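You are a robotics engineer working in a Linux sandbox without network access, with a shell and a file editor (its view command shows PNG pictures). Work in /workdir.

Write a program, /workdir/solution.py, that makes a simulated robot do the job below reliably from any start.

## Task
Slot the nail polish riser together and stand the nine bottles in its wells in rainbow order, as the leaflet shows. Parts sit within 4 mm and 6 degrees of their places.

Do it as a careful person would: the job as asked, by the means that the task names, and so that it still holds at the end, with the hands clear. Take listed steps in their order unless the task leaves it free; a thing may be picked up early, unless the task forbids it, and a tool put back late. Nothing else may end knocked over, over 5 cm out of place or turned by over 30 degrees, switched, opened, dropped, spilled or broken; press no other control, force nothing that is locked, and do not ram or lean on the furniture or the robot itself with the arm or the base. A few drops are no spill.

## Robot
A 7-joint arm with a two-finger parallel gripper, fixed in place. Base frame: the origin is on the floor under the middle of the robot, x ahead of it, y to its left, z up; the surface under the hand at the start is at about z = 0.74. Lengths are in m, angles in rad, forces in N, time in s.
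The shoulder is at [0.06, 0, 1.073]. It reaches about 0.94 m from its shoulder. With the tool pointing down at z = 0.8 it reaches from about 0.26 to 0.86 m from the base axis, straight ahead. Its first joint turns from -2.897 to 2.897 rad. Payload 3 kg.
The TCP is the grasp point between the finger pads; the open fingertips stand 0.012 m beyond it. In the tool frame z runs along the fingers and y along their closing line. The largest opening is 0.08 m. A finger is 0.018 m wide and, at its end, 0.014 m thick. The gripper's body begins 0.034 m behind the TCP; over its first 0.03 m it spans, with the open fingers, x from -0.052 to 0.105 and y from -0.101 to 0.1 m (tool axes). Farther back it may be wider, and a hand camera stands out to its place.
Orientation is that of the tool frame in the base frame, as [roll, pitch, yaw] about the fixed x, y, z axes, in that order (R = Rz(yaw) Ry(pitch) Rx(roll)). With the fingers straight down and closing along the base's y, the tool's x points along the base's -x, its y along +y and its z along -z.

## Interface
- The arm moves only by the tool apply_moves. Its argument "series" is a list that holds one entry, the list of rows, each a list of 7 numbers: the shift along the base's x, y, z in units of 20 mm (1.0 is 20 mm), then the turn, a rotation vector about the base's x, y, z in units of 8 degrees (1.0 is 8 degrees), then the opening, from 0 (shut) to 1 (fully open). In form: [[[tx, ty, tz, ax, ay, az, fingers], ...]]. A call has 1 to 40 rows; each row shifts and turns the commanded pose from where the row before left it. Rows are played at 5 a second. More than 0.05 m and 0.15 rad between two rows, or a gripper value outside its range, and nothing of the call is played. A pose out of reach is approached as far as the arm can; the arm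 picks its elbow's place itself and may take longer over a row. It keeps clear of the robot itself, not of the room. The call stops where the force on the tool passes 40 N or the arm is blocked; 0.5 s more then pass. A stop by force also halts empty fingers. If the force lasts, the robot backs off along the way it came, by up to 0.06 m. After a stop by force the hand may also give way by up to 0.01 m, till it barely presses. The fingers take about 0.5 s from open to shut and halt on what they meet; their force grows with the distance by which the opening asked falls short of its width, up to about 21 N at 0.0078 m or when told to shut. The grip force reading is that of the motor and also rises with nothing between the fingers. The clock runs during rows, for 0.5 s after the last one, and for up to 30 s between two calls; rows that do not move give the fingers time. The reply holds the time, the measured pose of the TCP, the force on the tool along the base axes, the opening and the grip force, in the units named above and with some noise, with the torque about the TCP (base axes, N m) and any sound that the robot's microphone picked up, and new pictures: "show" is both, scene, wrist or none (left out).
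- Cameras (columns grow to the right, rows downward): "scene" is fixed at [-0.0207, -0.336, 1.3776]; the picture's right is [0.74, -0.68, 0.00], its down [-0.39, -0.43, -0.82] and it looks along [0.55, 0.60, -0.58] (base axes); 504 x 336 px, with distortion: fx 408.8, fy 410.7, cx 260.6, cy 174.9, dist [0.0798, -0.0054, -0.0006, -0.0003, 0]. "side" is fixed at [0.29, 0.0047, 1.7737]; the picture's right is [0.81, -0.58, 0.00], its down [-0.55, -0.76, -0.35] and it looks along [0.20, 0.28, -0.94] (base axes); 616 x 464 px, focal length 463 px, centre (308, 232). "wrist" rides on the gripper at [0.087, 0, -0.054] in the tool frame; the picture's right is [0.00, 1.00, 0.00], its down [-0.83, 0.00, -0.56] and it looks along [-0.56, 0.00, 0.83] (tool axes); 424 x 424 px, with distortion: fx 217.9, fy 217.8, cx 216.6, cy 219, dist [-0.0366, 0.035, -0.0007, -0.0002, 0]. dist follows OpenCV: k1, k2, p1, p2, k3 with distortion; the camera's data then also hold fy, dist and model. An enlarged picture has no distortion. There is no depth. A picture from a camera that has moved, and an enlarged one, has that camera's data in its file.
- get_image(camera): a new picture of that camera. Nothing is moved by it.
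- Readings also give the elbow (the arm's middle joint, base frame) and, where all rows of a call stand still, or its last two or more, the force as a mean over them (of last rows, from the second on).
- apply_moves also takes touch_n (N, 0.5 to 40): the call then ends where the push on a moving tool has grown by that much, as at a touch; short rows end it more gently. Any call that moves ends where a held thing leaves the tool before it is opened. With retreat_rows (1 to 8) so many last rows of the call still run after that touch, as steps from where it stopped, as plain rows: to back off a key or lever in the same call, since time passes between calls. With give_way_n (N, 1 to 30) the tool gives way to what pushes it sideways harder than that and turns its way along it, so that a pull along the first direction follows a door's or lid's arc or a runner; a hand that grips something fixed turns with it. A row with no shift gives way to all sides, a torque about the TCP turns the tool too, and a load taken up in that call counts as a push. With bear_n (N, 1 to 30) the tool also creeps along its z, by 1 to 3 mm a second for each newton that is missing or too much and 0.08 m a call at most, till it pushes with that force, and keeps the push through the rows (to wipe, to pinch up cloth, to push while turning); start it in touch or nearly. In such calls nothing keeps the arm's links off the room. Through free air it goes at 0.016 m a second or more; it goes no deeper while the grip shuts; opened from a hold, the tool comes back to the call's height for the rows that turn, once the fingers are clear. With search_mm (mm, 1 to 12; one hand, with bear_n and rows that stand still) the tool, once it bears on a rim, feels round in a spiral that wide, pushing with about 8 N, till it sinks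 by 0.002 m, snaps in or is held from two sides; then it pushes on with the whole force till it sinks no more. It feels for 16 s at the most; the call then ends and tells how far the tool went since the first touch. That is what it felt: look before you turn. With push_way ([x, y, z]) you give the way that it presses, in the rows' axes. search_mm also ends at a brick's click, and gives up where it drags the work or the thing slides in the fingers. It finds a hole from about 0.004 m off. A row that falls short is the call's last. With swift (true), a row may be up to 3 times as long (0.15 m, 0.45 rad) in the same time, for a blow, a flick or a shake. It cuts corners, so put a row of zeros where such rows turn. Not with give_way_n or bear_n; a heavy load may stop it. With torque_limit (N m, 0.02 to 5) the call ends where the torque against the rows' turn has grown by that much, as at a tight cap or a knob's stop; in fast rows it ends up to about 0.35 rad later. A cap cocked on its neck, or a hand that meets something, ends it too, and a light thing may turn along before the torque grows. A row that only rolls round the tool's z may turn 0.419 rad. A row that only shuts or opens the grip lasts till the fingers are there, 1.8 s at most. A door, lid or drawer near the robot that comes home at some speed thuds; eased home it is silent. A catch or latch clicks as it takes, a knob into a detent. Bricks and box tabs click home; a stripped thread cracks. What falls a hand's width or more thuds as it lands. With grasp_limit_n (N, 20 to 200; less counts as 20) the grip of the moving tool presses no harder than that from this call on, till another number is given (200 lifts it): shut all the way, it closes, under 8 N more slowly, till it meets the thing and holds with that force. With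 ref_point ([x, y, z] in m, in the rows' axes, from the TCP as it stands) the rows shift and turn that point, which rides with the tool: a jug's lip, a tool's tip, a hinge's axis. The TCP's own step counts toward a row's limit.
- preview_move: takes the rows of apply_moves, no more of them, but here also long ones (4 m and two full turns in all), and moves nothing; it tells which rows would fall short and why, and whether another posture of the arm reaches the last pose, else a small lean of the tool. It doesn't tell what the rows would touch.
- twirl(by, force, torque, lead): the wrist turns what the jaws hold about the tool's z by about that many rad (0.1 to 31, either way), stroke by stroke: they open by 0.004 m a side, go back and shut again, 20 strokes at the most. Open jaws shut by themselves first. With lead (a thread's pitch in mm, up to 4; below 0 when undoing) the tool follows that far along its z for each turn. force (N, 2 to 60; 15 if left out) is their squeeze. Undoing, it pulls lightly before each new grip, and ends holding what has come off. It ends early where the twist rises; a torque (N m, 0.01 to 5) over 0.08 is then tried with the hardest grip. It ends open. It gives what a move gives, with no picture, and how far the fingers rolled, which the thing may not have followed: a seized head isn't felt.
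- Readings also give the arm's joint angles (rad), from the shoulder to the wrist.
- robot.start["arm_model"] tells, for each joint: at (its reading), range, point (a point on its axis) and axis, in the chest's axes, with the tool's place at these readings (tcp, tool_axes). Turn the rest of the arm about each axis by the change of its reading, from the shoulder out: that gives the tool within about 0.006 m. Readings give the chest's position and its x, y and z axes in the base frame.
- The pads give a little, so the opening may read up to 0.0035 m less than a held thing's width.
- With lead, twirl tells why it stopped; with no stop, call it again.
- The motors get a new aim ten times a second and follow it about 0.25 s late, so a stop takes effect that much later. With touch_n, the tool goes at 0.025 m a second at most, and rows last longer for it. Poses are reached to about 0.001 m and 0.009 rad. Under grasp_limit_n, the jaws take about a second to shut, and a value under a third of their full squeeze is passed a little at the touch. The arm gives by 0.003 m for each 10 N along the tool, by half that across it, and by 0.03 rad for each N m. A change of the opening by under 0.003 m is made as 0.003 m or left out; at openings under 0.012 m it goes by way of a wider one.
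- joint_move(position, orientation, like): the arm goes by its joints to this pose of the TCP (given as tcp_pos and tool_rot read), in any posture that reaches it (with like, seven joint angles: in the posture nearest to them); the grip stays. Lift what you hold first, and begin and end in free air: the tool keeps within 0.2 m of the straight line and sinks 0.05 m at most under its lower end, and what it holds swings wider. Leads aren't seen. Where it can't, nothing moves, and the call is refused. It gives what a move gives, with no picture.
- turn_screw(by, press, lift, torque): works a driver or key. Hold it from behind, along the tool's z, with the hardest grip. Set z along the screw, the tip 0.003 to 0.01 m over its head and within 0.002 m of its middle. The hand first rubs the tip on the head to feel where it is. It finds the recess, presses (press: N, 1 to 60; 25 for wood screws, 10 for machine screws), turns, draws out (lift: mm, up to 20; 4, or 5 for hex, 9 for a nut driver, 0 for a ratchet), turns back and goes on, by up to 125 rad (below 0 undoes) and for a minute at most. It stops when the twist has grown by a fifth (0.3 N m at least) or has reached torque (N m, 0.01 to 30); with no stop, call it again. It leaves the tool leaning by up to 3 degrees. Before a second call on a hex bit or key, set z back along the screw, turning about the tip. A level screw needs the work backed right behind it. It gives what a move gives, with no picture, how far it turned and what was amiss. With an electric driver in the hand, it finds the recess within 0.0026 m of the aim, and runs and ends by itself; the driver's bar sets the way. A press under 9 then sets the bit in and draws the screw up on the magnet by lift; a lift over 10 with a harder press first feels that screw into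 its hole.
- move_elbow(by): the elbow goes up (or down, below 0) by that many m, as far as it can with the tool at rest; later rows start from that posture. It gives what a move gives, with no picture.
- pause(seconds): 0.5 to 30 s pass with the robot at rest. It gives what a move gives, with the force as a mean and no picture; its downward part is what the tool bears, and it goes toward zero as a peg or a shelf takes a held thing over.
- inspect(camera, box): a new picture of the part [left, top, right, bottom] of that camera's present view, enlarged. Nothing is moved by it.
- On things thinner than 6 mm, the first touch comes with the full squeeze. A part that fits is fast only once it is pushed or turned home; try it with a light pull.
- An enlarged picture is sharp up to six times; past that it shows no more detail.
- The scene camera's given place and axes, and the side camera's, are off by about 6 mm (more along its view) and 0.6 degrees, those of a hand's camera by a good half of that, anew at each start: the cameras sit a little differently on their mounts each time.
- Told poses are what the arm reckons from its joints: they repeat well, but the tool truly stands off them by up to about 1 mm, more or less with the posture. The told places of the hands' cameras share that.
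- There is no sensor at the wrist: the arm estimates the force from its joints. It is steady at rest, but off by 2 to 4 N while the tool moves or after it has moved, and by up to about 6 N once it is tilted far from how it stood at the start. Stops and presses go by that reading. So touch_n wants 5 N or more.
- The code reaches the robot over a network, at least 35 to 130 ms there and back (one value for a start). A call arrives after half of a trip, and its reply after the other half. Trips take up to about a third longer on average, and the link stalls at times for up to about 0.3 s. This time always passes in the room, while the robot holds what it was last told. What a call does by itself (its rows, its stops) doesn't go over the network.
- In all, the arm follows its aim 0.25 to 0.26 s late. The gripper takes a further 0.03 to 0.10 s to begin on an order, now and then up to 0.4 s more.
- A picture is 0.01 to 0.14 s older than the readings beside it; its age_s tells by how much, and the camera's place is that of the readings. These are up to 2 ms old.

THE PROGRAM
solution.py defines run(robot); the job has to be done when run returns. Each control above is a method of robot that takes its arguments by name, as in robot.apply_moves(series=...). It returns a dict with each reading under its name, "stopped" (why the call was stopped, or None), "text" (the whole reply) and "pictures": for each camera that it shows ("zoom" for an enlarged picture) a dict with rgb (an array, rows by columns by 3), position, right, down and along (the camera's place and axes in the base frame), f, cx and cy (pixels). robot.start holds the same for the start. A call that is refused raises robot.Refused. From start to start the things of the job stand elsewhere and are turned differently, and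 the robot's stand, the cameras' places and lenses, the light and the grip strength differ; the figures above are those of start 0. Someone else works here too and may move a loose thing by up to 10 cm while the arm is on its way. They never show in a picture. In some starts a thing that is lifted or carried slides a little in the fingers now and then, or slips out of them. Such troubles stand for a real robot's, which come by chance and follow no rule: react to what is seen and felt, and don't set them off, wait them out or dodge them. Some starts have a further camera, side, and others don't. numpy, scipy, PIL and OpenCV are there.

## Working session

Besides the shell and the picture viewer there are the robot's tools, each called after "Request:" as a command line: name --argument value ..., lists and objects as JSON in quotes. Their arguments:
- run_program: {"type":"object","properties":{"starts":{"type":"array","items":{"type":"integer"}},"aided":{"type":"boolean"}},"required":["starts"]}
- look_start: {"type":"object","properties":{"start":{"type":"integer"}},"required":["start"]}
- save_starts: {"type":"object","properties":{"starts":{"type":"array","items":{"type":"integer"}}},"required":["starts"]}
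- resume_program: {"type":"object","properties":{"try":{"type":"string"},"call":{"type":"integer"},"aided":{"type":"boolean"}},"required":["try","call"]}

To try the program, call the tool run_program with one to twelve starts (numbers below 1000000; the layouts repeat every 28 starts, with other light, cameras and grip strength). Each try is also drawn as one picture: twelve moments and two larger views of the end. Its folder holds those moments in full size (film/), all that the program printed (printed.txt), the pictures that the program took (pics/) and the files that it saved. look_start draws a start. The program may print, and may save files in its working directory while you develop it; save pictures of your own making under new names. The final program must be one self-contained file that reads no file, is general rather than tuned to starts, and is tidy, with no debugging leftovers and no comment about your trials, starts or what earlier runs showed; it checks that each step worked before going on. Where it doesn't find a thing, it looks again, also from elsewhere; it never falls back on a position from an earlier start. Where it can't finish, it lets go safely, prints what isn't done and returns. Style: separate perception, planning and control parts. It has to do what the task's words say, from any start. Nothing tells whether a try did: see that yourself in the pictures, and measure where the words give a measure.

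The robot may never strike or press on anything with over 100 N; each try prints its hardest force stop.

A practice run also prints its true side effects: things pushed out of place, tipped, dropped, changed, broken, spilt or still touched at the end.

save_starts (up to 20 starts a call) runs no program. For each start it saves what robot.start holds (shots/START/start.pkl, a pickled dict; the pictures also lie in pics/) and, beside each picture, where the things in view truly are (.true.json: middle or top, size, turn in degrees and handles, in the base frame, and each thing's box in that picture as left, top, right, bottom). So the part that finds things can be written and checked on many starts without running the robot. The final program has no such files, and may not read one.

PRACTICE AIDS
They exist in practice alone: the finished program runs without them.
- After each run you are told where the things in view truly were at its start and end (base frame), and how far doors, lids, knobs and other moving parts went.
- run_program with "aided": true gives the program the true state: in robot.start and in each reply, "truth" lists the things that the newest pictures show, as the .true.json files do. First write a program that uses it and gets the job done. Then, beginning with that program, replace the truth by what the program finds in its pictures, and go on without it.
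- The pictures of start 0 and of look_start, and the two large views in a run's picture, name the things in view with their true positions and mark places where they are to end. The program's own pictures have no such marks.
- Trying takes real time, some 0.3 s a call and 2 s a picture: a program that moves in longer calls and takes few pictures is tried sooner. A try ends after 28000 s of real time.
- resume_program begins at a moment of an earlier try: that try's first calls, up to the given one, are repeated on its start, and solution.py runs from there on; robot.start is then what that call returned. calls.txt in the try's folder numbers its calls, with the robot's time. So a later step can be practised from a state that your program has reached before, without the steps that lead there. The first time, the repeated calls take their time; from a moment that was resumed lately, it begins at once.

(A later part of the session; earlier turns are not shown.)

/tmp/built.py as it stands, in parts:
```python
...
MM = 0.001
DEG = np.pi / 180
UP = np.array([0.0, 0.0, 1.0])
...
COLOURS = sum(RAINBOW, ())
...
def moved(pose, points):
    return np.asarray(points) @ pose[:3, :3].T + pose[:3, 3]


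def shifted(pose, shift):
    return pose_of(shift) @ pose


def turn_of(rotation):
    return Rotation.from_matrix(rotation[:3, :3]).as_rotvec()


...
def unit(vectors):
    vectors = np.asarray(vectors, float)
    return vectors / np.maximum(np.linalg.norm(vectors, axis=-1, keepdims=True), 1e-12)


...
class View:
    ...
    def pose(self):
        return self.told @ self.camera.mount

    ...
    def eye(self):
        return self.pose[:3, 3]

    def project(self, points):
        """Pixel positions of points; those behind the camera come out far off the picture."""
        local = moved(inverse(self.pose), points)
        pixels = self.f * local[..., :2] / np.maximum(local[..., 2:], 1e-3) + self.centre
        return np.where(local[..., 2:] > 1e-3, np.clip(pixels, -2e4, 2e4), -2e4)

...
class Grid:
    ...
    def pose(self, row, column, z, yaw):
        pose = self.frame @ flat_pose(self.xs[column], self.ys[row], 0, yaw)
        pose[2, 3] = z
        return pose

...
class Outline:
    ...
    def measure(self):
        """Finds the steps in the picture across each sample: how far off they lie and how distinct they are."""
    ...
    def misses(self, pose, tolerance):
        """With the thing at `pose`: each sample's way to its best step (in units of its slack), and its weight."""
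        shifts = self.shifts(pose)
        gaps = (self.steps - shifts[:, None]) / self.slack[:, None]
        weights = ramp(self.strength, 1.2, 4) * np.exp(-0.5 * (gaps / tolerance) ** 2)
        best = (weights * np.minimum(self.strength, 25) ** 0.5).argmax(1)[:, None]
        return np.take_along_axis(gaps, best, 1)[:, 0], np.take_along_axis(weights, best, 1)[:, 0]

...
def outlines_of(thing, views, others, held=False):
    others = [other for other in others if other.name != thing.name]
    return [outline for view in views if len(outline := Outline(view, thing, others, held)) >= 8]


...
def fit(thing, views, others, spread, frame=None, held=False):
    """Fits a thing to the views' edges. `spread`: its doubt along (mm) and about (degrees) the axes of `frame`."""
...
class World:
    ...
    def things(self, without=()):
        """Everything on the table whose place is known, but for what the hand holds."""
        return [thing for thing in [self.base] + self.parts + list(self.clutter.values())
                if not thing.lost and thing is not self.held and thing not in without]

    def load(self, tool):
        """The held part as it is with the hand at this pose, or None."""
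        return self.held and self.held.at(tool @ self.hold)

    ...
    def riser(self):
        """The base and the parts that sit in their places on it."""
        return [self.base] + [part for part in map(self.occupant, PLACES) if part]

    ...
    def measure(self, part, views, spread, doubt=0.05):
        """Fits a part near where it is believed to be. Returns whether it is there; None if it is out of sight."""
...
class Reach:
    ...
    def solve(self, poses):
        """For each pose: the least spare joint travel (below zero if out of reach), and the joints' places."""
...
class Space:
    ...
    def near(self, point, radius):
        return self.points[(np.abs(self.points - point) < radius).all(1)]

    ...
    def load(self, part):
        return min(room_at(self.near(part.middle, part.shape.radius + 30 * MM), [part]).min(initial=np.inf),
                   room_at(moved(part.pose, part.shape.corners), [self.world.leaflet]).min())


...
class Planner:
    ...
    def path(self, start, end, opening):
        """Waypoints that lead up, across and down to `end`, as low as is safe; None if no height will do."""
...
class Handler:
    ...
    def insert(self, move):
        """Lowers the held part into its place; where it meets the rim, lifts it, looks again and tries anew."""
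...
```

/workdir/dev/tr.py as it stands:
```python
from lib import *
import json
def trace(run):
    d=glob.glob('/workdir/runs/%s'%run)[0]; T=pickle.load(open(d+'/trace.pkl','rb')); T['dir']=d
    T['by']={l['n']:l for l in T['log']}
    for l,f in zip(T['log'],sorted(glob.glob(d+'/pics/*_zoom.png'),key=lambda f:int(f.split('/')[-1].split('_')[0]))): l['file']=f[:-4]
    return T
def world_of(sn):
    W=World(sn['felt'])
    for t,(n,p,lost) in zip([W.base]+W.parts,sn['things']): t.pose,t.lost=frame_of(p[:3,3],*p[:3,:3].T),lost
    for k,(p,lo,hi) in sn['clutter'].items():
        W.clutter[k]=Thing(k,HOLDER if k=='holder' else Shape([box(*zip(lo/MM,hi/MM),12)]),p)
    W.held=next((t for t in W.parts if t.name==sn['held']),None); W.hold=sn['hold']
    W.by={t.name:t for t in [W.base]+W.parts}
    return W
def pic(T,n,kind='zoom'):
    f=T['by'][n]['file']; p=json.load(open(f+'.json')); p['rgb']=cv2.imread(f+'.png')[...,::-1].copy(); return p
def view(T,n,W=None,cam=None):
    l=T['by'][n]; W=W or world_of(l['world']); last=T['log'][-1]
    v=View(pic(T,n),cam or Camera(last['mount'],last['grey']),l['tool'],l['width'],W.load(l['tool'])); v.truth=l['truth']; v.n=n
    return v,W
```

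View /tmp/v/s.png

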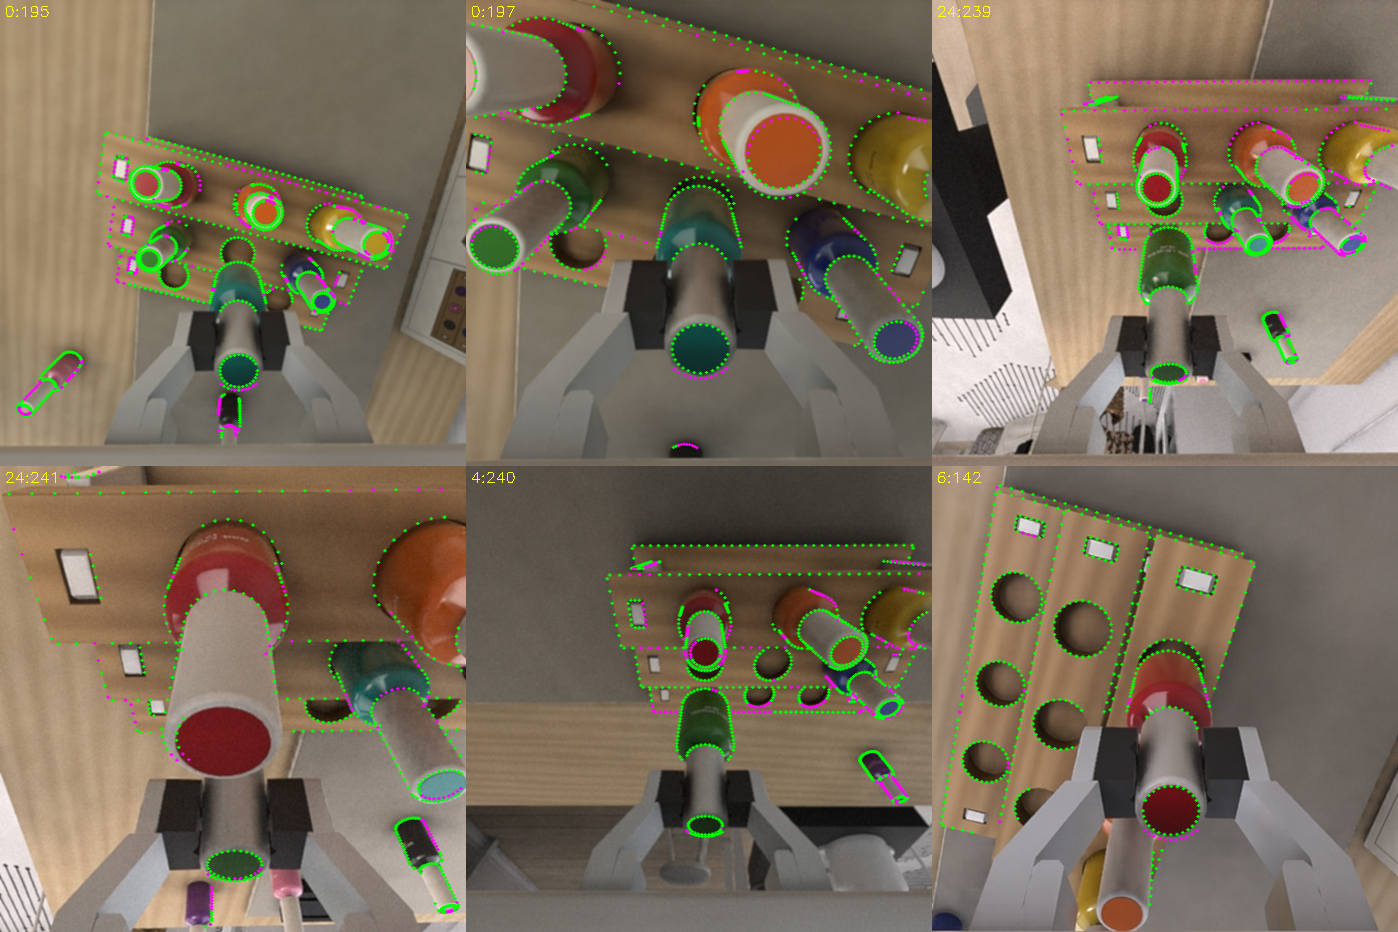

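```bash
cd /workdir/dev && cat > /tmp/t24.py <<'EOF'
import sys; sys.path.insert(0,'/workdir/dev')
from tr import *
import re
# collect near views of bottles with truth; common-mode offset from the riser as seen in the same picture
C=[]
for s in (0,1,3,4,5,6,8,13,14,18,24):
    T=trace('018_start%d'%s); L=T['log']; seen=set()
    for i,l in enumerate(L[:-3]):
        h=l['world']['held']
        if l['who']=='carry' and h in COLOURS and h not in seen and L[i+1]['who']=='insert' and L[i-1]['who']=='pick':
            seen.add(h); anchor=l['world']['hold']
            for k in (i,i+1):
                v,W=view(T,L[k]['n'],world_of(L[k+1]['world'])); W.hold=anchor
                v.clear=v.free
                tb=min([t for t in v.truth if t['name']=='polish bottle'],key=lambda t:np.linalg.norm(W.load(v.tool).middle-t['centre']))
                off=[]
                for sh in W.riser()[3:6]:
                    t=min([t for t in v.truth if t['name']=='riser shelf'],key=lambda t:np.linalg.norm(sh.middle-t['centre'])); off.append(sh.middle-t['centre'])
                C.append(dict(s=s,n=L[k]['n'],k=k-i,name=h,anchor=anchor,true=np.array(tb['centre'])+np.mean(off,0),world=L[k+1]['world']))
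pickle.dump(C,open('/tmp/near.pkl','wb')); print(len(C))
EOF
python /tmp/t24.py; cat > /tmp/t25.py <<'EOF'
import sys; sys.path.insert(0,'/workdir/dev')
from tr import *
C=pickle.load(open('/tmp/near.pkl','rb')); TT={}; rows=[]; data=[]; bid=0
for c in C:
    T=TT.get(c['s']) or TT.setdefault(c['s'],trace('018_start%d'%c['s']))
    v,W=view(T,c['n'],world_of(c['world'])); W.hold=c['anchor']; b=W.load(v.tool); R=v.tool[:3,:3]
    mid=lambda P:moved(P,(0,0,0.039))
    e0=R.T@(mid(b.pose)-c['true'])/MM
    if np.abs(e0).max()>3.5: continue
    r=fit(b,[v],W.things(),(1.5,0.4,1,0.5,1.5,0.5),v.tool,held=True)
    if r.count<60: continue
    pitch=np.arccos(-(R[:,2]@b.pose[:3,2]))/DEG
    rows.append((c['k'],pitch,*e0,*(R.T@(mid(r.pose)-c['true'])/MM),*(R.T@turn_of(r.pose[:3,:3]@b.pose[:3,:3].T)/DEG)[:2],r.match))
    P=shifted(b.pose,c['true']-mid(b.pose)); ray=unit(mid(P)-v.eye); d=mid(r.pose)-mid(P); b.pose=shifted(P,d-ray*(ray@d))
    for o in outlines_of(b,[v],W.things(),True):
        g,w=o.measure().misses(b.pose,1.5); g=g*o.slack
        L=o.local; rad=unit(L*(1,1,0)); pr=lambda d:((o.view.project(moved(b.pose,L+d*1e-4))-o.pixels)*o.normals).sum(1)/0.1
        u1=unit(np.cross(ray,R[:,1])); u2=np.cross(ray,u1)
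        for row in zip(g,w,np.hypot(L[:,0],L[:,1])/MM,L[:,2]/MM,pr(rad),pr(UP),pr(u1@b.pose[:3,:3]),pr(u2@b.pose[:3,:3])): data.append((bid,*row))
    bid+=1
A=np.array(rows)
for k in (0,1):
  for lo,hi in ((0,5),(5,30),(30,90)):
    m=(A[:,0]==k)&(A[:,1]>=lo)&(A[:,1]<hi)
    if m.any(): print(k,lo,m.sum(),'anchor',A[m,2:5].mean(0),A[m,2:5].std(0),'fit',A[m,5:8].mean(0),A[m,5:8].std(0),'rot',A[m,8:10].mean(0),A[m,8:10].std(0),'m',A[m,10].mean().round(2),A[m,10].min().round(2))
b,g,w,r,z,jr,jz,jx,jy=np.array(data).T
cols=[];names=[];used=np.zeros(len(b),bool)
for R_,Z in sorted(set(zip(r.round(2),z.round(2)))):
    k=(abs(r-R_)<.01)&(abs(z-Z)<.01)
    if k.sum()>450 or Z>77 or 34<Z<44.1 or Z<1: used|=k; cols+=[k*jr,k*jz]; names+=[('r',R_,Z,int(w[k].sum())),('z',)]
for nm,k in (('body',~used&(z<40)),('cap lo',~used&(z>40)&(z<61)),('cap hi',~used&(z>=61))): cols.append(k*jr); names.append((nm,int(w[k].sum())))
A=np.column_stack(cols+[(b==i)*j for i in range(bid) for j in (jx,jy)])
H=(A.T*w)@A+np.eye(A.shape[1])*4.0; x=np.linalg.solve(H,(A.T*w)@g)
print(' '.join('%s %.2f;'%(' '.join(map(str,n_)),v) for n_,v in zip(names,x)))
EOF
python /tmp/t25.py
```

```text
192
0 0 28 anchor [ 0.13  0.33 -0.65] [0.59 0.54 0.55] fit [ 0.22  0.15 -0.55] [0.48 0.47 0.6 ] rot [ 0.07 -0.31] [0.2  0.16] m 0.85 0.8
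0 5 42 anchor [ 0.01  0.39 -0.42] [0.77 0.44 0.49] fit [ 0.17  0.17 -0.45] [0.58 0.38 0.48] rot [ 0.05 -0.38] [0.21 0.37] m 0.83 0.71
0 30 5 anchor [ 0.26  0.04 -0.19] [0.46 0.16 0.79] fit [ 0.28 -0.17  0.08] [0.36 0.37 0.39] rot [0.09 0.4 ] [0.12 0.47] m 0.88 0.77
1 0 20 anchor [ 0.15  0.15 -0.55] [0.76 0.45 0.63] fit [ 0.37  0.08 -0.63] [0.6  0.38 0.64] rot [ 0.01 -0.29] [0.15 0.21] m 0.83 0.8
1 5 42 anchor [ 0.05  0.23 -0.2 ] [0.75 0.42 0.44] fit [ 0.31  0.11 -0.33] [0.61 0.43 0.51] rot [ 0.   -0.32] [0.23 0.36] m 0.81 0.68
1 30 5 anchor [ 0.1   0.08 -0.32] [0.6  0.17 0.72] fit [-0.07 -0.05 -0.21] [0.79 0.33 0.46] rot [ 0.1  -0.12] [0.14 0.22] m 0.87 0.81
r 6.4 77.8 3724 0.43; z 0.29; r 8.0 77.6 2142 -1.01; z 0.64; r 9.2 43.6 2327 0.04; z 0.35; r 10.5 41.5 11 -0.33; z 0.07; r 13.8 38.3 803 -0.06; z 0.18; r 14.0 0.0 45 0.36; z 0.42; r 14.9 0.5 2937 0.21; z 0.50; r 14.9 35.4 713 0.09; z -0.11; body 3543 0.08; cap lo 322 0.03; cap hi 79 -0.30;/tmp/t25.py:12: RuntimeWarning: invalid value encountered in arccos
  pitch=np.arccos(-(R[:,2]@b.pose[:3,2]))/DEG
```

```bash
cd /workdir && ls && wc -l src/*.py dev/*.py && cat dev/build.sh && cat src/00* 2>/dev/null; cat src/10_geometry.py
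```

```text
dev
pics
runs
shots
solution.py
src
start0
   378 src/10_geometry.py
   120 src/20_views.py
   189 src/25_fit.py
   237 src/30_find.py
   216 src/35_world.py
    53 src/40_reach.py
   354 src/45_plan.py
    72 src/60_control.py
   335 src/70_job.py
    43 dev/collect.py
     6 dev/ed.py
    33 dev/explore_lib.py
    51 dev/fit0.py
    50 dev/lib.py
    16 dev/prev.py
    14 dev/sheet.py
    11 dev/show.py
    15 dev/shows.py
    16 dev/sum.py
    21 dev/tr.py
    67 dev/trace.py
  2297 total
#!/bin/bash
cd /workdir
if [ "$1" = final ]; then cat src/*.py > solution.py; else cat src/*.py dev/trace.py > solution.py; fi
python -c "import ast;ast.parse(open('solution.py').read())" && python -m pyflakes solution.py 2>/dev/null | head
"""Slots the nail polish riser together and stands the bottles in it in rainbow order.

The file has five parts: geometry (poses and shapes), perception (pictures to poses),
planning (reach, clearance, grips, free places), control (the arm) and the job itself.
Lengths are in metres, angles in radians, and poses are 4 x 4 matrices in the base frame.
"""
import itertools
from dataclasses import dataclass, field
from functools import lru_cache

import cv2
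import numpy as np
from scipy.ndimage import gaussian_filter1d
from scipy.optimize import least_squares, linear_sum_assignment
from scipy.spatial.transform import Rotation

# ======================================================================================
# Geometry
# ======================================================================================

MM = 0.001
DEG = np.pi / 180
UP = np.array([0.0, 0.0, 1.0])

OPEN = 80 * MM                      # the fingers' largest opening
TABLE_Z = 0.74
FELT_Z = TABLE_Z + 8 * MM
FELT_HALF = np.array([450, 175]) * MM
TABLE_X, TABLE_Y = (-0.7, 0.5), (-0.4, 0.19)    # the open table top, from the felt's middle
BOARD = 16 * MM                     # thickness of the base and of a shelf
SLOT_X = 105 * MM                   # slots and mortises lie this far from the middle
SLOT_DEPTH = 10 * MM
WELL_DEPTH = 10 * MM
WELL_X = np.array([-60, 0, 60]) * MM
STEP_Y = np.array([-50, 0, 50]) * MM
TREAD_Z = np.array([24, 54, 84]) * MM
TAB_HEIGHT = 16 * MM
BOTTLE_HEIGHT = 78 * MM
BOTTLE_RADIUS = 15 * MM
HOLDER_FLOOR = 5 * MM

# The leaflet's rows from the top step down, each from left to right as seen from the front.
RAINBOW = (("red", "orange", "yellow"), ("green", "teal", "blue"), ("purple", "pink", "black"))
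COLOURS = sum(RAINBOW, ())


def pose_of(position=(0, 0, 0), turn=(0, 0, 0)):
    """The pose with this position and this rotation vector."""
    pose = np.eye(4)
    pose[:3, :3] = Rotation.from_rotvec(turn).as_matrix()
    pose[:3, 3] = position
    return pose


def frame_of(position, x, y, z):
    """The pose with this position and, as nearly as can be, these axes."""
    u, _, vt = np.linalg.svd(np.column_stack([x, y, z]))
    pose = pose_of(position)
    pose[:3, :3] = u @ vt
    return pose


def flat_pose(x, y, z, yaw):
    return pose_of((x, y, z), (0, 0, yaw))


def inverse(pose):
    return np.linalg.inv(pose)


def moved(pose, points):
    return np.asarray(points) @ pose[:3, :3].T + pose[:3, 3]


def shifted(pose, shift):
    return pose_of(shift) @ pose


def turn_of(rotation):
    return Rotation.from_matrix(rotation[:3, :3]).as_rotvec()


def yaw_of(vector):
    return np.arctan2(vector[1], vector[0])


def tilt_of(pose):
    return np.arccos(np.clip(pose[2, 2], -1, 1))


def wrapped(angle, middle=0.0):
    return (angle - middle + np.pi) % (2 * np.pi) - np.pi + middle


def unit(vectors):
    vectors = np.asarray(vectors, float)
    return vectors / np.maximum(np.linalg.norm(vectors, axis=-1, keepdims=True), 1e-12)


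def distance(a, b):
    """How far apart the origins of two poses are."""
    return np.linalg.norm(a[:3, 3] - b[:3, 3])


def axis_pose(foot, axis):
    """A pose at `foot` whose z runs along `axis`."""
    hinge = np.cross(UP, axis)
    return pose_of(foot, unit(hinge) * np.arctan2(np.linalg.norm(hinge), axis[2]))


def tool_pose(position, heading, pitch=0.0, roll=0.0):
    """A pose of the hand, fingers down. Its camera looks toward `heading`; `pitch` leans it that way."""
    pose = pose_of(position)
    pose[:3, :3] = Rotation.from_euler("xyz", [roll, pitch, heading]).as_matrix() @ np.diag([-1.0, 1.0, -1.0])
    return pose


def tool_angles(pose):
    """Heading, pitch and roll of a pose of the hand; the heading is unwrapped to suit the wrist's range."""
    roll, pitch, heading = Rotation.from_matrix(pose[:3, :3] @ np.diag([-1.0, 1.0, -1.0])).as_euler("xyz")
    return np.array([wrapped(heading, yaw_of(pose[:3, 3]) + 45 * DEG), pitch, roll])


class Solid:
    """A convex body given by its faces, with its corners and with points spread over its skin."""

    def __init__(self, normals, corners, skin):
        self.normals, self.corners, self.skin = normals, corners, skin
        self.offsets = (corners @ normals.T).max(0)

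    def at(self, pose):
        return Solid(self.normals @ pose[:3, :3].T, moved(pose, self.corners), moved(pose, self.skin))

    def gap(self, points):
        """Each point's distance from the body (a little less near corners), negative inside it."""
        return (points @ self.normals.T - self.offsets).max(-1)

    def blocks(self, eye, points, margin):
        """Which lines of sight from `eye` to `points` cross the body grown by `margin`."""
        room = self.offsets + margin - self.normals @ eye
        rate = (points - eye) @ self.normals.T
        reach = room / np.where(np.abs(rate) < 1e-12, 1e-12, rate)
        enter = np.where(rate < -1e-12, reach, 0.0).max(1)
        leave = np.where(rate >= -1e-12, reach, 1.0).min(1)
        return np.maximum(enter, 0.0) < np.minimum(leave, 1.0)


def box(xs, ys, zs, spacing=6):
    """A box between these bounds (mm)."""
    ticks = [np.linspace(a, b, int(np.ceil(abs(b - a) / spacing)) + 1) for a, b in (xs, ys, zs)]
    grid = np.stack(np.meshgrid(*ticks, indexing="ij"), -1)
    on_skin = np.ones(grid.shape[:3], bool)
    on_skin[1:-1, 1:-1, 1:-1] = False
    corners = np.array(list(itertools.product(xs, ys, zs))) * MM
    return Solid(np.vstack([np.eye(3), -np.eye(3)]), corners, grid[on_skin] * MM)


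def spokes(count):
    angles = np.arange(count) * 2 * np.pi / count
    return np.column_stack([np.cos(angles), np.sin(angles), np.zeros(count)])


def cylinder(radius, bottom, top):
    """An upright cylinder (mm)."""
    heights = np.linspace(bottom, top, int((top - bottom) / 6) + 2)
    rings = [(spokes(16) * radius + UP * z) * MM for z in heights]
    skin = np.vstack(rings + [[UP * bottom * MM, UP * top * MM]])
    return Solid(np.vstack([spokes(16), UP, -UP]), np.vstack([rings[0], rings[-1]]), skin)


# An edge sample is a row of: point, tangent, the normals of the two faces that meet there, and two flags.
POINT, TANGENT, FACE, FLANK, CREASE, BRIGHT = slice(0, 3), slice(3, 6), slice(6, 9), slice(9, 12), 12, 13


def edge_samples(points, tangents, face, flank, crease=True, bright=False):
    """`crease`: the edge shows also where both faces are seen. `bright`: the face is lighter than the flank."""
    rows = np.zeros((len(points), 14))
    rows[:, POINT] = np.asarray(points) * MM
    rows[:, TANGENT], rows[:, FACE], rows[:, FLANK] = unit(tangents), unit(face), unit(flank)
    rows[:, CREASE], rows[:, BRIGHT] = crease, bright
    return rows


def line_edge(a, b, face, flank, spacing, **flags):
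    a, b = np.array(a, float), np.array(b, float)
    length = np.linalg.norm(b - a)
    inset = min(2.0, 0.25 * length) / length
    steps = np.linspace(inset, 1 - inset, max(3, int(length / spacing)))
    return edge_samples(a + np.outer(steps, b - a), b - a, face, flank, **flags)


def rectangle_edges(x, half_x, half_y, z, spacing, hole=False):
    """The rim of a level rectangle (mm), or of a rectangular hole, which is dark inside."""
    corners = [(x + i * half_x, j * half_y, z) for i, j in ((-1, -1), (1, -1), (1, 1), (-1, 1))]
    rows = []
    for a, b in zip(corners, corners[1:] + corners[:1]):
        outward = np.cross(np.subtract(b, a), UP)
        rows.append(line_edge(a, b, UP, -outward if hole else outward, spacing, bright=hole))
    return np.vstack(rows)


def ring_edges(x, radius, z, face, flank, count, **flags):
    """A level circle (mm); `face` and `flank` are normals given as (outward, upward)."""
    out = spokes(count)
    return edge_samples(out * radius + (x, 0, z), np.cross(UP, out),
                        out * face[0] + UP * face[1], out * flank[0] + UP * flank[1], **flags)


def panel_edges():
    """The stepped outline on both faces and across them, with the chamfered top of each tab."""
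    outline, rows = [(75, 0), (-75, 0)], []
    for y, z in zip(STEP_Y / MM, TREAD_Z / MM):
        outline += [(y - 25, z), (y - 8, z), (y - 8, z + 14), (y + 8, z + 14), (y + 8, z), (y + 25, z)]
        corners = np.array([(-1, -1), (1, -1), (1, 1), (-1, 1), (-1, -1)])
        shoulder, top = ([(*(corner * half + (0, y)), z + height) for corner in corners]
                         for half, height in (((4, 8), 14), ((3, 6), 16)))
        for i, across in enumerate((True, False, True, False)):
            side = unit(np.cross(np.subtract(top[i + 1], top[i]), UP))
            chamfer = np.cross(np.subtract(top[i + 1], top[i]), np.subtract(top[i], shoulder[i]))
            rows += [line_edge(*ring[i:i + 2], face, flank, 1.5 if across else 5, crease=across)
                     for ring, face, flank in ((top, UP, chamfer), (shoulder, chamfer, side))]
    outline = np.array([(0, y, z) for y, z in outline], float)
    across = np.array([4.0, 0, 0])
    normals = unit(np.cross(across, np.roll(outline, -1, 0) - outline))
    shoulders = np.arange(4, len(outline), 6)
    for i, (a, b) in enumerate(zip(outline, np.roll(outline, -1, 0))):
        if i not in shoulders:
            rows += [line_edge(a + s * across, b + s * across, normals[i], s * across, 5) for s in (-1, 1)]
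            if i - 1 not in shoulders:
                rows.append(line_edge(a - across, a + across, normals[i], normals[i - 1], 1.5))
    return np.vstack(rows)


def bottle_edges():
    profile = np.array([(0, 0), (14, 0), (14.9, 0.5), (14.9, 35.4), (13.8, 38.3), (10.5, 41.5), (7, 43),
                        (7, 43.6), (9.2, 43.6), (8.6, 76.9), (8, 77.6), (0, 77.6)])
    steps = np.diff(profile, axis=0)
    normals = np.column_stack([steps[:, 1], -steps[:, 0]])
    rows = [ring_edges(0, *profile[i], normals[i], normals[i - 1], 40, crease=False) for i in (1, 2, 3, 4, 5, 9, 10)]
    rows.append(ring_edges(0, *profile[8], normals[8], normals[7], 28))
    rows.append(ring_edges(0, 6.4, 77.8, (0, 1), (-0.1, 1), 28, bright=True))
    facets = spokes(96)
    for i in (2, 8):
        for before, out, after in zip(facets[0::2], facets[1::2], np.roll(facets, -2, 0)[0::2]):
            a, b = (out * r + UP * z for r, z in profile[i:i + 2])
            sides = [side * normals[i, 0] + UP * normals[i, 1] for side in (before, after)]
            rows.append(line_edge(a, b, *sides, 3, crease=False))
    return np.vstack(rows)


def moved_edges(pose, edges):
    rows = np.vstack(edges)
    rows[:, POINT] = moved(pose, rows[:, POINT])
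    for direction in (TANGENT, FACE, FLANK):
        rows[:, direction] = rows[:, direction] @ pose[:3, :3].T
    return rows


class Shape:
    """A kind of thing: solids for clearance and sight lines, edges for fitting, and the `match` a true fit has.

    The edges of its `underside` lie in shadow and count only when it has turned over.
    """

    def __init__(self, solids, edges=(), match=0.7, underside=()):
        self.solids, self.match = solids, match
        self.edges, self.all_edges = (np.vstack([np.zeros((0, 14)), *rows]) for rows in (edges, (*edges, *underside)))
        self.corners = np.vstack([solid.corners for solid in solids])
        self.skin = np.vstack([solid.skin for solid in solids])
        self.middle = (self.corners.min(0) + self.corners.max(0)) / 2
        self.radius = np.linalg.norm(self.corners - self.middle, axis=1).max()


# Every part's origin is the middle of its underside. A panel's steps rise toward its +y.
BASE = Shape([box((-125, 125), (-87, 87), (0, 16))],
             [rectangle_edges(0, 125, 87, 16, 7)]
             + [rectangle_edges(x, 4.5, 75.6, 16, 6, hole=True) for x in (-105, 105)])
SHELF_FACE = [rectangle_edges(0, 120, 23, 16, 6)] + [rectangle_edges(x, 4.75, 8.75, 16, 3, hole=True) for x in (-105, 105)]
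SHELF = Shape([box((-120, 120), (-23, 23), (0, 16))],
              SHELF_FACE + [ring_edges(x, 16.05, 16, (0, 1), (-1, 0), 28, bright=True) for x in WELL_X / MM],
              underside=[moved_edges(pose_of(UP * BOARD, (np.pi, 0, 0)), SHELF_FACE)]
              + [line_edge((x, y, 0), (x, y, 16), (x, 0, 0), (0, y, 0), 4) for x in (-120, 120) for y in (-23, 23)])
PANEL = Shape([box((-4, 4), (y - 25, y + 25), (0, z)) for y, z in zip(STEP_Y / MM, TREAD_Z / MM)]
              + [box((-4, 4), (y - 8, y + 8), (z, z + 15)) for y, z in zip(STEP_Y / MM, TREAD_Z / MM)],
              [panel_edges()], 0.55)
BOTTLE = Shape([cylinder(15, 1, 36), cylinder(11, 0, 41), cylinder(8.4, 41, 77.5)], [bottle_edges()], 0.5)
CAP, CAP_DOT = cylinder(9, 45, 78), cylinder(6.5, 77, 78)
BODY_POINTS = np.vstack([spokes(6) * 10 + UP * z for z in (9, 20, 31)]) * MM
CAP_POINTS = np.vstack([spokes(4) * 4 + UP * z for z in (51, 60, 69)]) * MM
HOLDER = Shape([box((-40, 40), (-50, 50), (0, 16))], [rectangle_edges(0, 40, 50, 16, 5)])
FELT = Shape([box((-450, 450), (-175, 175), (0, 8), 100)], [rectangle_edges(0, 450, 175, 8, 15)])


@lru_cache(maxsize=None)
def hand_solids(opening_mm):
    """The fingers at this opening, then the hand's body, its camera and the wrist, in the tool frame."""
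    inner = opening_mm / 2
    fingers = [box(xs, sorted((side * inner, side * (inner + thickness))), zs, 50)
               for side in (-1, 1)
               for xs, thickness, zs in (((-9, 9), 14.5, (-8, 12)), ((-10, 10), 21, (-19, -8)),
                                         ((-11, 11), 28, (-36, -19)))]
    return fingers + [box((-22, 22), (-101, 101), (-55, -34), 50), box((-33, 33), (-104, 104), (-135, -55), 50),
                      box((-53, -22), (-30, 30), (-135, -44), 50), box((66, 106), (-20, 20), (-80, -34), 50),
                      box((22, 90), (-12, 12), (-135, -55), 50), box((-62, 62), (-62, 62), (-290, -135), 50)]


@dataclass(eq=False)
class Thing:
    """A part or an obstacle, and where it is believed to be; while it is `lost`, where it last was."""
    name: str
    shape: Shape
    pose: np.ndarray
    lost: bool = False

    @property
    def middle(self):
        return moved(self.pose, self.shape.middle)

    def at(self, pose):
        return Thing(self.name, self.shape, pose)


def joined(name, things):
    """The things as one rigid thing, in the frame of the first."""
    solids, edges = [], []
    for thing in things:
        pose = inverse(things[0].pose) @ thing.pose
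        solids += [solid.at(pose) for solid in thing.shape.solids]
        edges.append(moved_edges(pose, [thing.shape.edges]))
    return Thing(name, Shape(solids, edges, 0.5), things[0].pose)


def resting(shape, *turns):
    """The pose of a shape on the level z = 0, its middle over the origin, after these turns (degrees about x, y, x)."""
    pose = pose_of(turn=Rotation.from_euler("xyx"[:len(turns)], turns, degrees=True).as_rotvec())
    return shifted(pose, -np.append(moved(pose, shape.middle)[:2], moved(pose, shape.corners)[:, 2].min()))


def twins(shape):
    """The turns about its own z that leave a shape as it was (a selection, for a bottle)."""
    count = {BOTTLE: 24, PANEL: 1}.get(shape, 2)
    return [flat_pose(0, 0, 0, 2 * np.pi * i / count) for i in range(count)]


def aligned(shape, pose, like):
    """Of the poses that put a shape in the same place as `pose` does, the one nearest to `like`."""
    if shape is BOTTLE:
        return frame_of(pose[:3, 3], *(axis_pose((0, 0, 0), pose[:3, 2] @ like[:3, :3])[:3, :3].T @ like[:3, :3].T))
    return max((pose @ twin for twin in twins(shape)), key=lambda twin: twin[:3, 0] @ like[:3, 0])


def mismatch(shape, a, b):
    """How far the shape's middle lies apart at two poses, and by what angle it is turned."""
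    a = aligned(shape, a, b)
    return np.linalg.norm(moved(a, shape.middle) - moved(b, shape.middle)), np.linalg.norm(turn_of(inverse(a) @ b))


def lowest_of(thing):
    return moved(thing.pose, thing.shape.corners)[:, 2].min()


def gap_between(a, b):
    """How far two things are apart, below zero where they overlap; roughly, when they are far apart."""
    gap = np.linalg.norm(a.middle - b.middle) - a.shape.radius - b.shape.radius
    if gap > 30 * MM:
        return gap
    return min(solid.gap(moved(inverse(one.pose) @ other.pose, other.shape.skin)).min()
               for one, other in ((a, b), (b, a)) for solid in one.shape.solids)


def room_at(points, things):
    """Each point's distance from the nearest of these things."""
    room = np.full(np.shape(points)[:-1], np.inf)
    for thing in things:
        local = moved(inverse(thing.pose), points)
        for solid in thing.shape.solids:
            room = np.minimum(room, solid.gap(local))
    return room
```

```bash
cd /workdir && cat src/70_job.py
```

```text
# ======================================================================================
# The job
# ======================================================================================

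class Setback(Exception):
    """A step didn't work out. The job takes a new look and goes on from what it finds."""


class Stuck(Exception):
    """The job can't go on."""


class Lookout:
    """Takes the hand to where it can see, and keeps the world model up to date."""

    def __init__(self, arm, world, planner):
        self.arm, self.world, self.planner = arm, world, planner

    def travel(self, end):
        path = self.planner.path(self.arm.aim, end, max(self.arm.width, self.arm.opening))
        trouble = self.arm.follow(path) if path else "there is no free way"
        if trouble:
            raise Setback(trouble)

    def look(self, zoom=1.0, toward=None):
        return self.arm.look(self.world.load, zoom, toward)

    def views_of(self, target, away, sides, zoom=1.0):
        """Views of a point from these (turn, pitch) sides in degrees, as far as the arm can get there."""
        views = []
        for turn, pitch in sides:
            pose = self.planner.viewpoint(self.arm.eye, target, away, yaw_of(target) + turn * DEG, pitch * DEG)
            if pose is not None:
                self.travel(pose)
                views.append(self.look(zoom))
        return views

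    def overview(self, turn=0, pitch=23):
        """Views that together cover the felt and the table round it."""
        targets = [moved(self.world.felt, (x, -0.12, FELT_Z - TABLE_Z)) for x in (-0.3, 0, 0.3)]
        if np.linalg.norm(targets[0] - self.arm.pose[:3, 3]) > np.linalg.norm(targets[-1] - self.arm.pose[:3, 3]):
            targets.reverse()
        return [view for target in targets for view in self.views_of(target, 0.46, [(turn, pitch)])]

    def survey(self):
        """Finds the felt and the base, calibrates the hand's camera on the base, then finds the other things."""
        world, camera = self.world, self.arm.camera
        for turn, pitch in ((0, 23), (60, 10), (-60, 10)):
            views = self.overview(turn, pitch)
            felt, score = find_felt(views) if views else (None, 0)
            if score > 0.3:
                world.set_felt(felt)
                camera.grey = felt_grey(views, felt)
                world.find_first_base(views)
            if not world.base.lost:
                break
        else:
            raise Stuck("the base is nowhere to be seen")
        close = self.views_of(world.base.middle, 0.34, ((-80, 6), (0, 26), (0, -6), (90, 17), (170, 11)), 1.8)
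        mount = calibrate(world.base, views + close, [])
        if mount is None:
            world.base.lost = True
            raise Setback("the views of the base don't agree")
        camera.mount = mount
        world.measure_riser(close, (5, 5, 4, 2, 2, 2))
        world.find_surroundings(views)
        world.find(views)
        bottles = [part.middle for part in world.loose() if part.shape is BOTTLE]
        if bottles:
            views += self.views_of(np.mean(bottles, 0), 0.36, ((90, 3), (0, 26)), 1.5)
            world.recheck(views)
            world.find(views)

    def search(self):
        """Looks for what is lost: first where it was, then all over the table and from other sides."""
        world = self.world
        for stage, (turn, pitch) in enumerate(((0, 15), (0, 23), (70, 10), (-70, 10))):
            last_seen = (world.missing() + [world.base])[0].middle * (1, 1, 0) + UP * (FELT_Z + 20 * MM)
            views = self.overview(turn, pitch) if stage else []
            views += self.views_of(last_seen, 0.36, ((turn + 45, pitch), (turn - 45, pitch)), 1.0)
            world.recheck(views)
            world.find(views, thorough=True)
            if not world.missing():
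                return

    def inspect_riser(self):
        """Checks every part of the riser in new views from both sides of its front."""
        world = self.world
        front = wrapped(yaw_of(world.base.pose[:3, 1]) - yaw_of(world.base.middle)) / DEG
        views = self.views_of(world.base.middle + UP * 70 * MM, 0.33, ((front - 30, 15), (front + 30, 15)), 1.4)
        world.recheck(views)


class Handler:
    """Carries out moves, and checks each of their steps in a picture."""

    # Where a part is tried next (mm from where it seems to belong) after it has met the rim of its place.
    TRIALS = ((0, 0), (0, 0), (0, -1.3), (0, 1.3), (1.3, 0), (-1.3, 0), (0, -2.5), (0, 2.5), (2.5, 0), (-2.5, 0))
    SEATED = 2.2 * MM

    def __init__(self, arm, world, lookout):
        self.arm, self.world, self.lookout = arm, world, lookout

    def feel(self, *waypoints):
        if trouble := self.arm.feel(waypoints):
            raise Setback(trouble)

    def go(self, pose):
        if trouble := self.arm.follow([pose], 20 * MM):
            raise Setback(trouble)

    def rise(self, height):
        self.go(shifted(self.arm.aim, UP * height))

    def close_look(self, shape, pose):
        return self.lookout.look(1.5 if shape is BOTTLE else 1.0, moved(pose, shape.middle))

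    def check_surroundings(self, view):
        known = self.world.loose()
        self.world.review(view)
        if gone := [part for part in known if part.lost]:
            raise Setback("%s is no longer where it was" % gone[0].name)

    def check_hold(self, view):
        if not self.world.measure_hold(view):
            raise Setback("%s isn't seen in the hand" % self.world.held.name)

    def locate(self, move, view, spread):
        """The pose at which the hand has the move's grip on its part, as this view shows the part."""
        part = move.part
        if part.shape is BOTTLE and tilt_of(part.pose) < 3.5 * DEG:
            part.pose, spread = pose_of(part.middle - BOTTLE.middle), (*spread[:3], 0, 0, 0)
        if not self.world.measure(part, [view], spread):
            part.lost = True
            raise Setback("%s is no longer where it was" % part.name)
        shift, turn = mismatch(part.shape, part.pose, move.pick.part)
        if shift > 5 * MM or turn > 6 * DEG:
            raise Setback("%s lies a little differently" % part.name)
        return aligned(part.shape, part.pose, move.pick.part) @ move.grip.pose

    def pick(self, move):
        arm, part = self.arm, move.part
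        arm.opening = move.pick.opening
        self.lookout.travel(shifted(move.pick.tool, UP * HOVER))
        view = self.lookout.look()
        tool = self.locate(move, view, (3, 3, 1, 1, 1, 2))
        self.check_surroundings(view)
        self.feel(shifted(tool, UP * 60 * MM), tool)
        tool = self.locate(move, self.close_look(part.shape, part.pose), (1.5, 1.5, 0.7, 0.7, 0.7, 1))
        if distance(tool, arm.pose) > 2 * MM:
            self.feel(tool)
        arm.set_fingers(0)
        if abs(arm.width - move.grip.width) > 4 * MM:
            arm.set_fingers(move.pick.opening)
            part.lost = True
            raise Setback("the fingers didn't close on %s" % part.name)
        self.world.take(part, arm.pose, move.grip.pose)
        self.rise(25 * MM)

    def carry(self, move):
        """Takes the held part to above where it is to go. Returns whether it is still held as it was."""
        hold = self.world.hold
        self.lookout.travel(shifted(move.put.tool, UP * HOVER))
        view = self.lookout.look()
        self.check_hold(view)
        if move.place:
            self.measure_seat(move, view, (3, 3, 1, 0.5, 0.5, 1.5))
        else:
            self.check_surroundings(view)
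        shift, turn = mismatch(move.part.shape, hold, self.world.hold)
        return shift < 25 * MM and turn < 6 * DEG

    def measure_seat(self, move, view, spread):
        """The pose that the move's part gets in its place, as this view shows the riser."""
        world, place = self.world, move.place
        if world.measure_riser([view], spread) is False:
            world.base.lost = True
            move.call_off()
            raise Setback("the riser is no longer where it was")
        for _, carrier in world.carriers(place):
            world.measure(carrier, [view], (0.5, 0.5, 0.3, 0.2, 0.4, 0.2))
        seat = aligned(place.shape, world.seat(place), move.put.part)
        if distance(seat, move.put.part) > 5 * MM:
            raise Setback("the riser stands a little differently")
        return seat

    def tool_for(self, pose, lift=0.0, offset=(0, 0)):
        """The hand's pose that has the held part at this pose, lifted and shifted along the part's own x and y."""
        return shifted(pose, UP * lift + pose[:3, :2] @ offset) @ inverse(self.world.hold)

    def put(self, move):
        if move.place:
            self.insert(move)
        else:
            self.set_down(move)
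        self.release(move)

    def press(self, seat, offset, force):
        """Pushes the held part toward its seat with up to this force. Returns how far above the seat it stays."""
        part = self.world.held
        trouble = self.arm.feel([self.tool_for(seat, -(force / 3 + 1) * MM, offset)], force, 3 * MM)
        if self.arm.width < 2 * MM:
            raise Setback(trouble)
        self.check_hold(self.close_look(part.shape, seat))
        return part.pose[2, 3] - seat[2, 3]

    def insert(self, move):
        """Lowers the held part into its place; where it meets the rim, lifts it, looks again and tries anew."""
        world, part, depth = self.world, move.part, move.place.depth
        seat = aligned(part.shape, world.seat(move.place), move.put.part)
        self.feel(self.tool_for(seat, 55 * MM), self.tool_for(seat, depth + 12 * MM))
        for offset in np.array(self.TRIALS) * MM:
            view = self.close_look(part.shape, seat)
            self.check_hold(view)
            seat = self.measure_seat(move, view, (1, 1, 0.5, 0.2, 0.2, 0.4))
            self.go(self.tool_for(seat, depth + 5 * MM, offset))
            height = self.press(seat, offset, 7)
            if self.SEATED < height < depth - 1.5 * MM:
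                height = self.press(seat, offset, 14)
            shift, turn = mismatch(part.shape, part.pose, seat)
            if height < self.SEATED and shift < 4 * MM and turn < 3.5 * DEG:
                part.pose = seat
                return
            self.rise(depth + 9 * MM - height)
        move.call_off()
        raise Setback("%s won't go into its place" % part.name)

    def set_down(self, move):
        self.feel(self.tool_for(move.put.part, 55 * MM), self.tool_for(move.put.part, 15 * MM))
        self.check_hold(self.close_look(move.part.shape, move.put.part))
        self.arm.feel([self.tool_for(move.put.part, 6 * MM), self.tool_for(move.put.part, -5 * MM)], 6, 3 * MM)
        move.part.pose = self.arm.pose @ self.world.hold

    def release(self, move):
        world, part = self.world, move.part
        self.arm.set_fingers(move.put.opening)
        world.held = None
        self.rise(HOVER)
        view = self.lookout.look()
        if move.place:
            world.measure_riser([view], (1, 1, 0.5, 0.2, 0.2, 0.4))
        if not world.measure(part, [view], (0.7, 0.7, 0.5, 0.5, 0.7, 0.5) if move.place else (2, 2, 2, 1, 1, 2)):
            part.lost = True
            raise Setback("%s didn't stay where it was put" % part.name)


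class Job:
    """Works through the leaflet, one move at a time, from whatever state the pictures show."""

    PATIENCE = 14       # how many moves and setbacks may follow one another without the riser growing

    def __init__(self, robot):
        self.robot = robot
        self.arm = Arm(robot)
        self.world = World(find_felt([View(robot.start["pictures"]["scene"])])[0])
        self.planner = Planner(Reach(robot.start), self.world)
        self.lookout = Lookout(self.arm, self.world, self.planner)
        self.handler = Handler(self.arm, self.world, self.lookout)
        self.surveyed = False
        self.sought = []    # what was still missing after the last search
        self.move = None

    def search(self):
        self.lookout.search()
        self.sought = self.world.missing()

    def step(self):
        """Does the next thing that is called for. Returns whether the job is seen to be done."""
        world, planner = self.world, self.planner
        if not self.surveyed:
            self.lookout.survey()
            self.surveyed = True
        elif world.held:
            if not planner.put_down(self.move):
                raise Stuck("there is no room to put %s down" % world.held.name)
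            if self.handler.carry(self.move):
                self.handler.put(self.move)
        elif world.base.lost or not set(world.missing()) <= set(self.sought):
            self.search()
        elif planner.open_places():
            self.move = planner.next_move()
            if self.move is None:
                self.search()
                raise Setback("the next part can't be seen or can't be got at")
            planner.tried.append((self.move.part.name, self.move.grip))
            self.handler.pick(self.move)
        else:
            self.lookout.inspect_riser()
            return not world.missing() and not planner.open_places()
        return False

    def recover(self):
        """After a setback: notes a part that has slipped out of the fingers, and lifts the hand clear."""
        arm, world = self.arm, self.world
        if world.held and arm.width < self.move.grip.width - 5 * MM:
            world.held.pose, world.held.lost = arm.pose @ world.hold, True
            world.held = None
            arm.wait(2.0)
        if not all(self.planner.are_free([arm.aim], OPEN, 8 * MM)):
            arm.feel([shifted(arm.aim, UP * HOVER)], 20)

    def work(self):
        most, patience = 0, self.PATIENCE
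        while patience > 0:
            try:
                if self.step():
                    return
            except (Setback, self.robot.Refused) as setback:
                print("Setback:", setback)
                self.recover()
            patience -= 0.5
            if len(self.world.riser()) > most:
                most, patience = len(self.world.riser()), self.PATIENCE
        raise Stuck("it isn't getting any further")

    def let_go(self):
        """Lowers what the hand still holds till it rests, opens the fingers and lifts the hand clear."""
        arm = self.arm
        if self.world.held:
            arm.feel([shifted(arm.aim, UP * (TABLE_Z - arm.aim[2, 3]))], 7)
            arm.set_fingers(arm.width + 10 * MM)
        arm.feel([shifted(arm.aim, UP * max(0, TABLE_Z + 0.25 - arm.aim[2, 3]))], 20)


def run(robot):
    job = Job(robot)
    try:
        job.work()
        print("The riser is built and the nine bottles stand in rainbow order.")
    except Stuck as reason:
        job.let_go()
        undone = [place.name for place in PLACES if job.world.base.lost or not job.world.occupant(place)]
        print("Stopped: %s. Not in place: %s." % (reason, ", ".join(undone)))
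```

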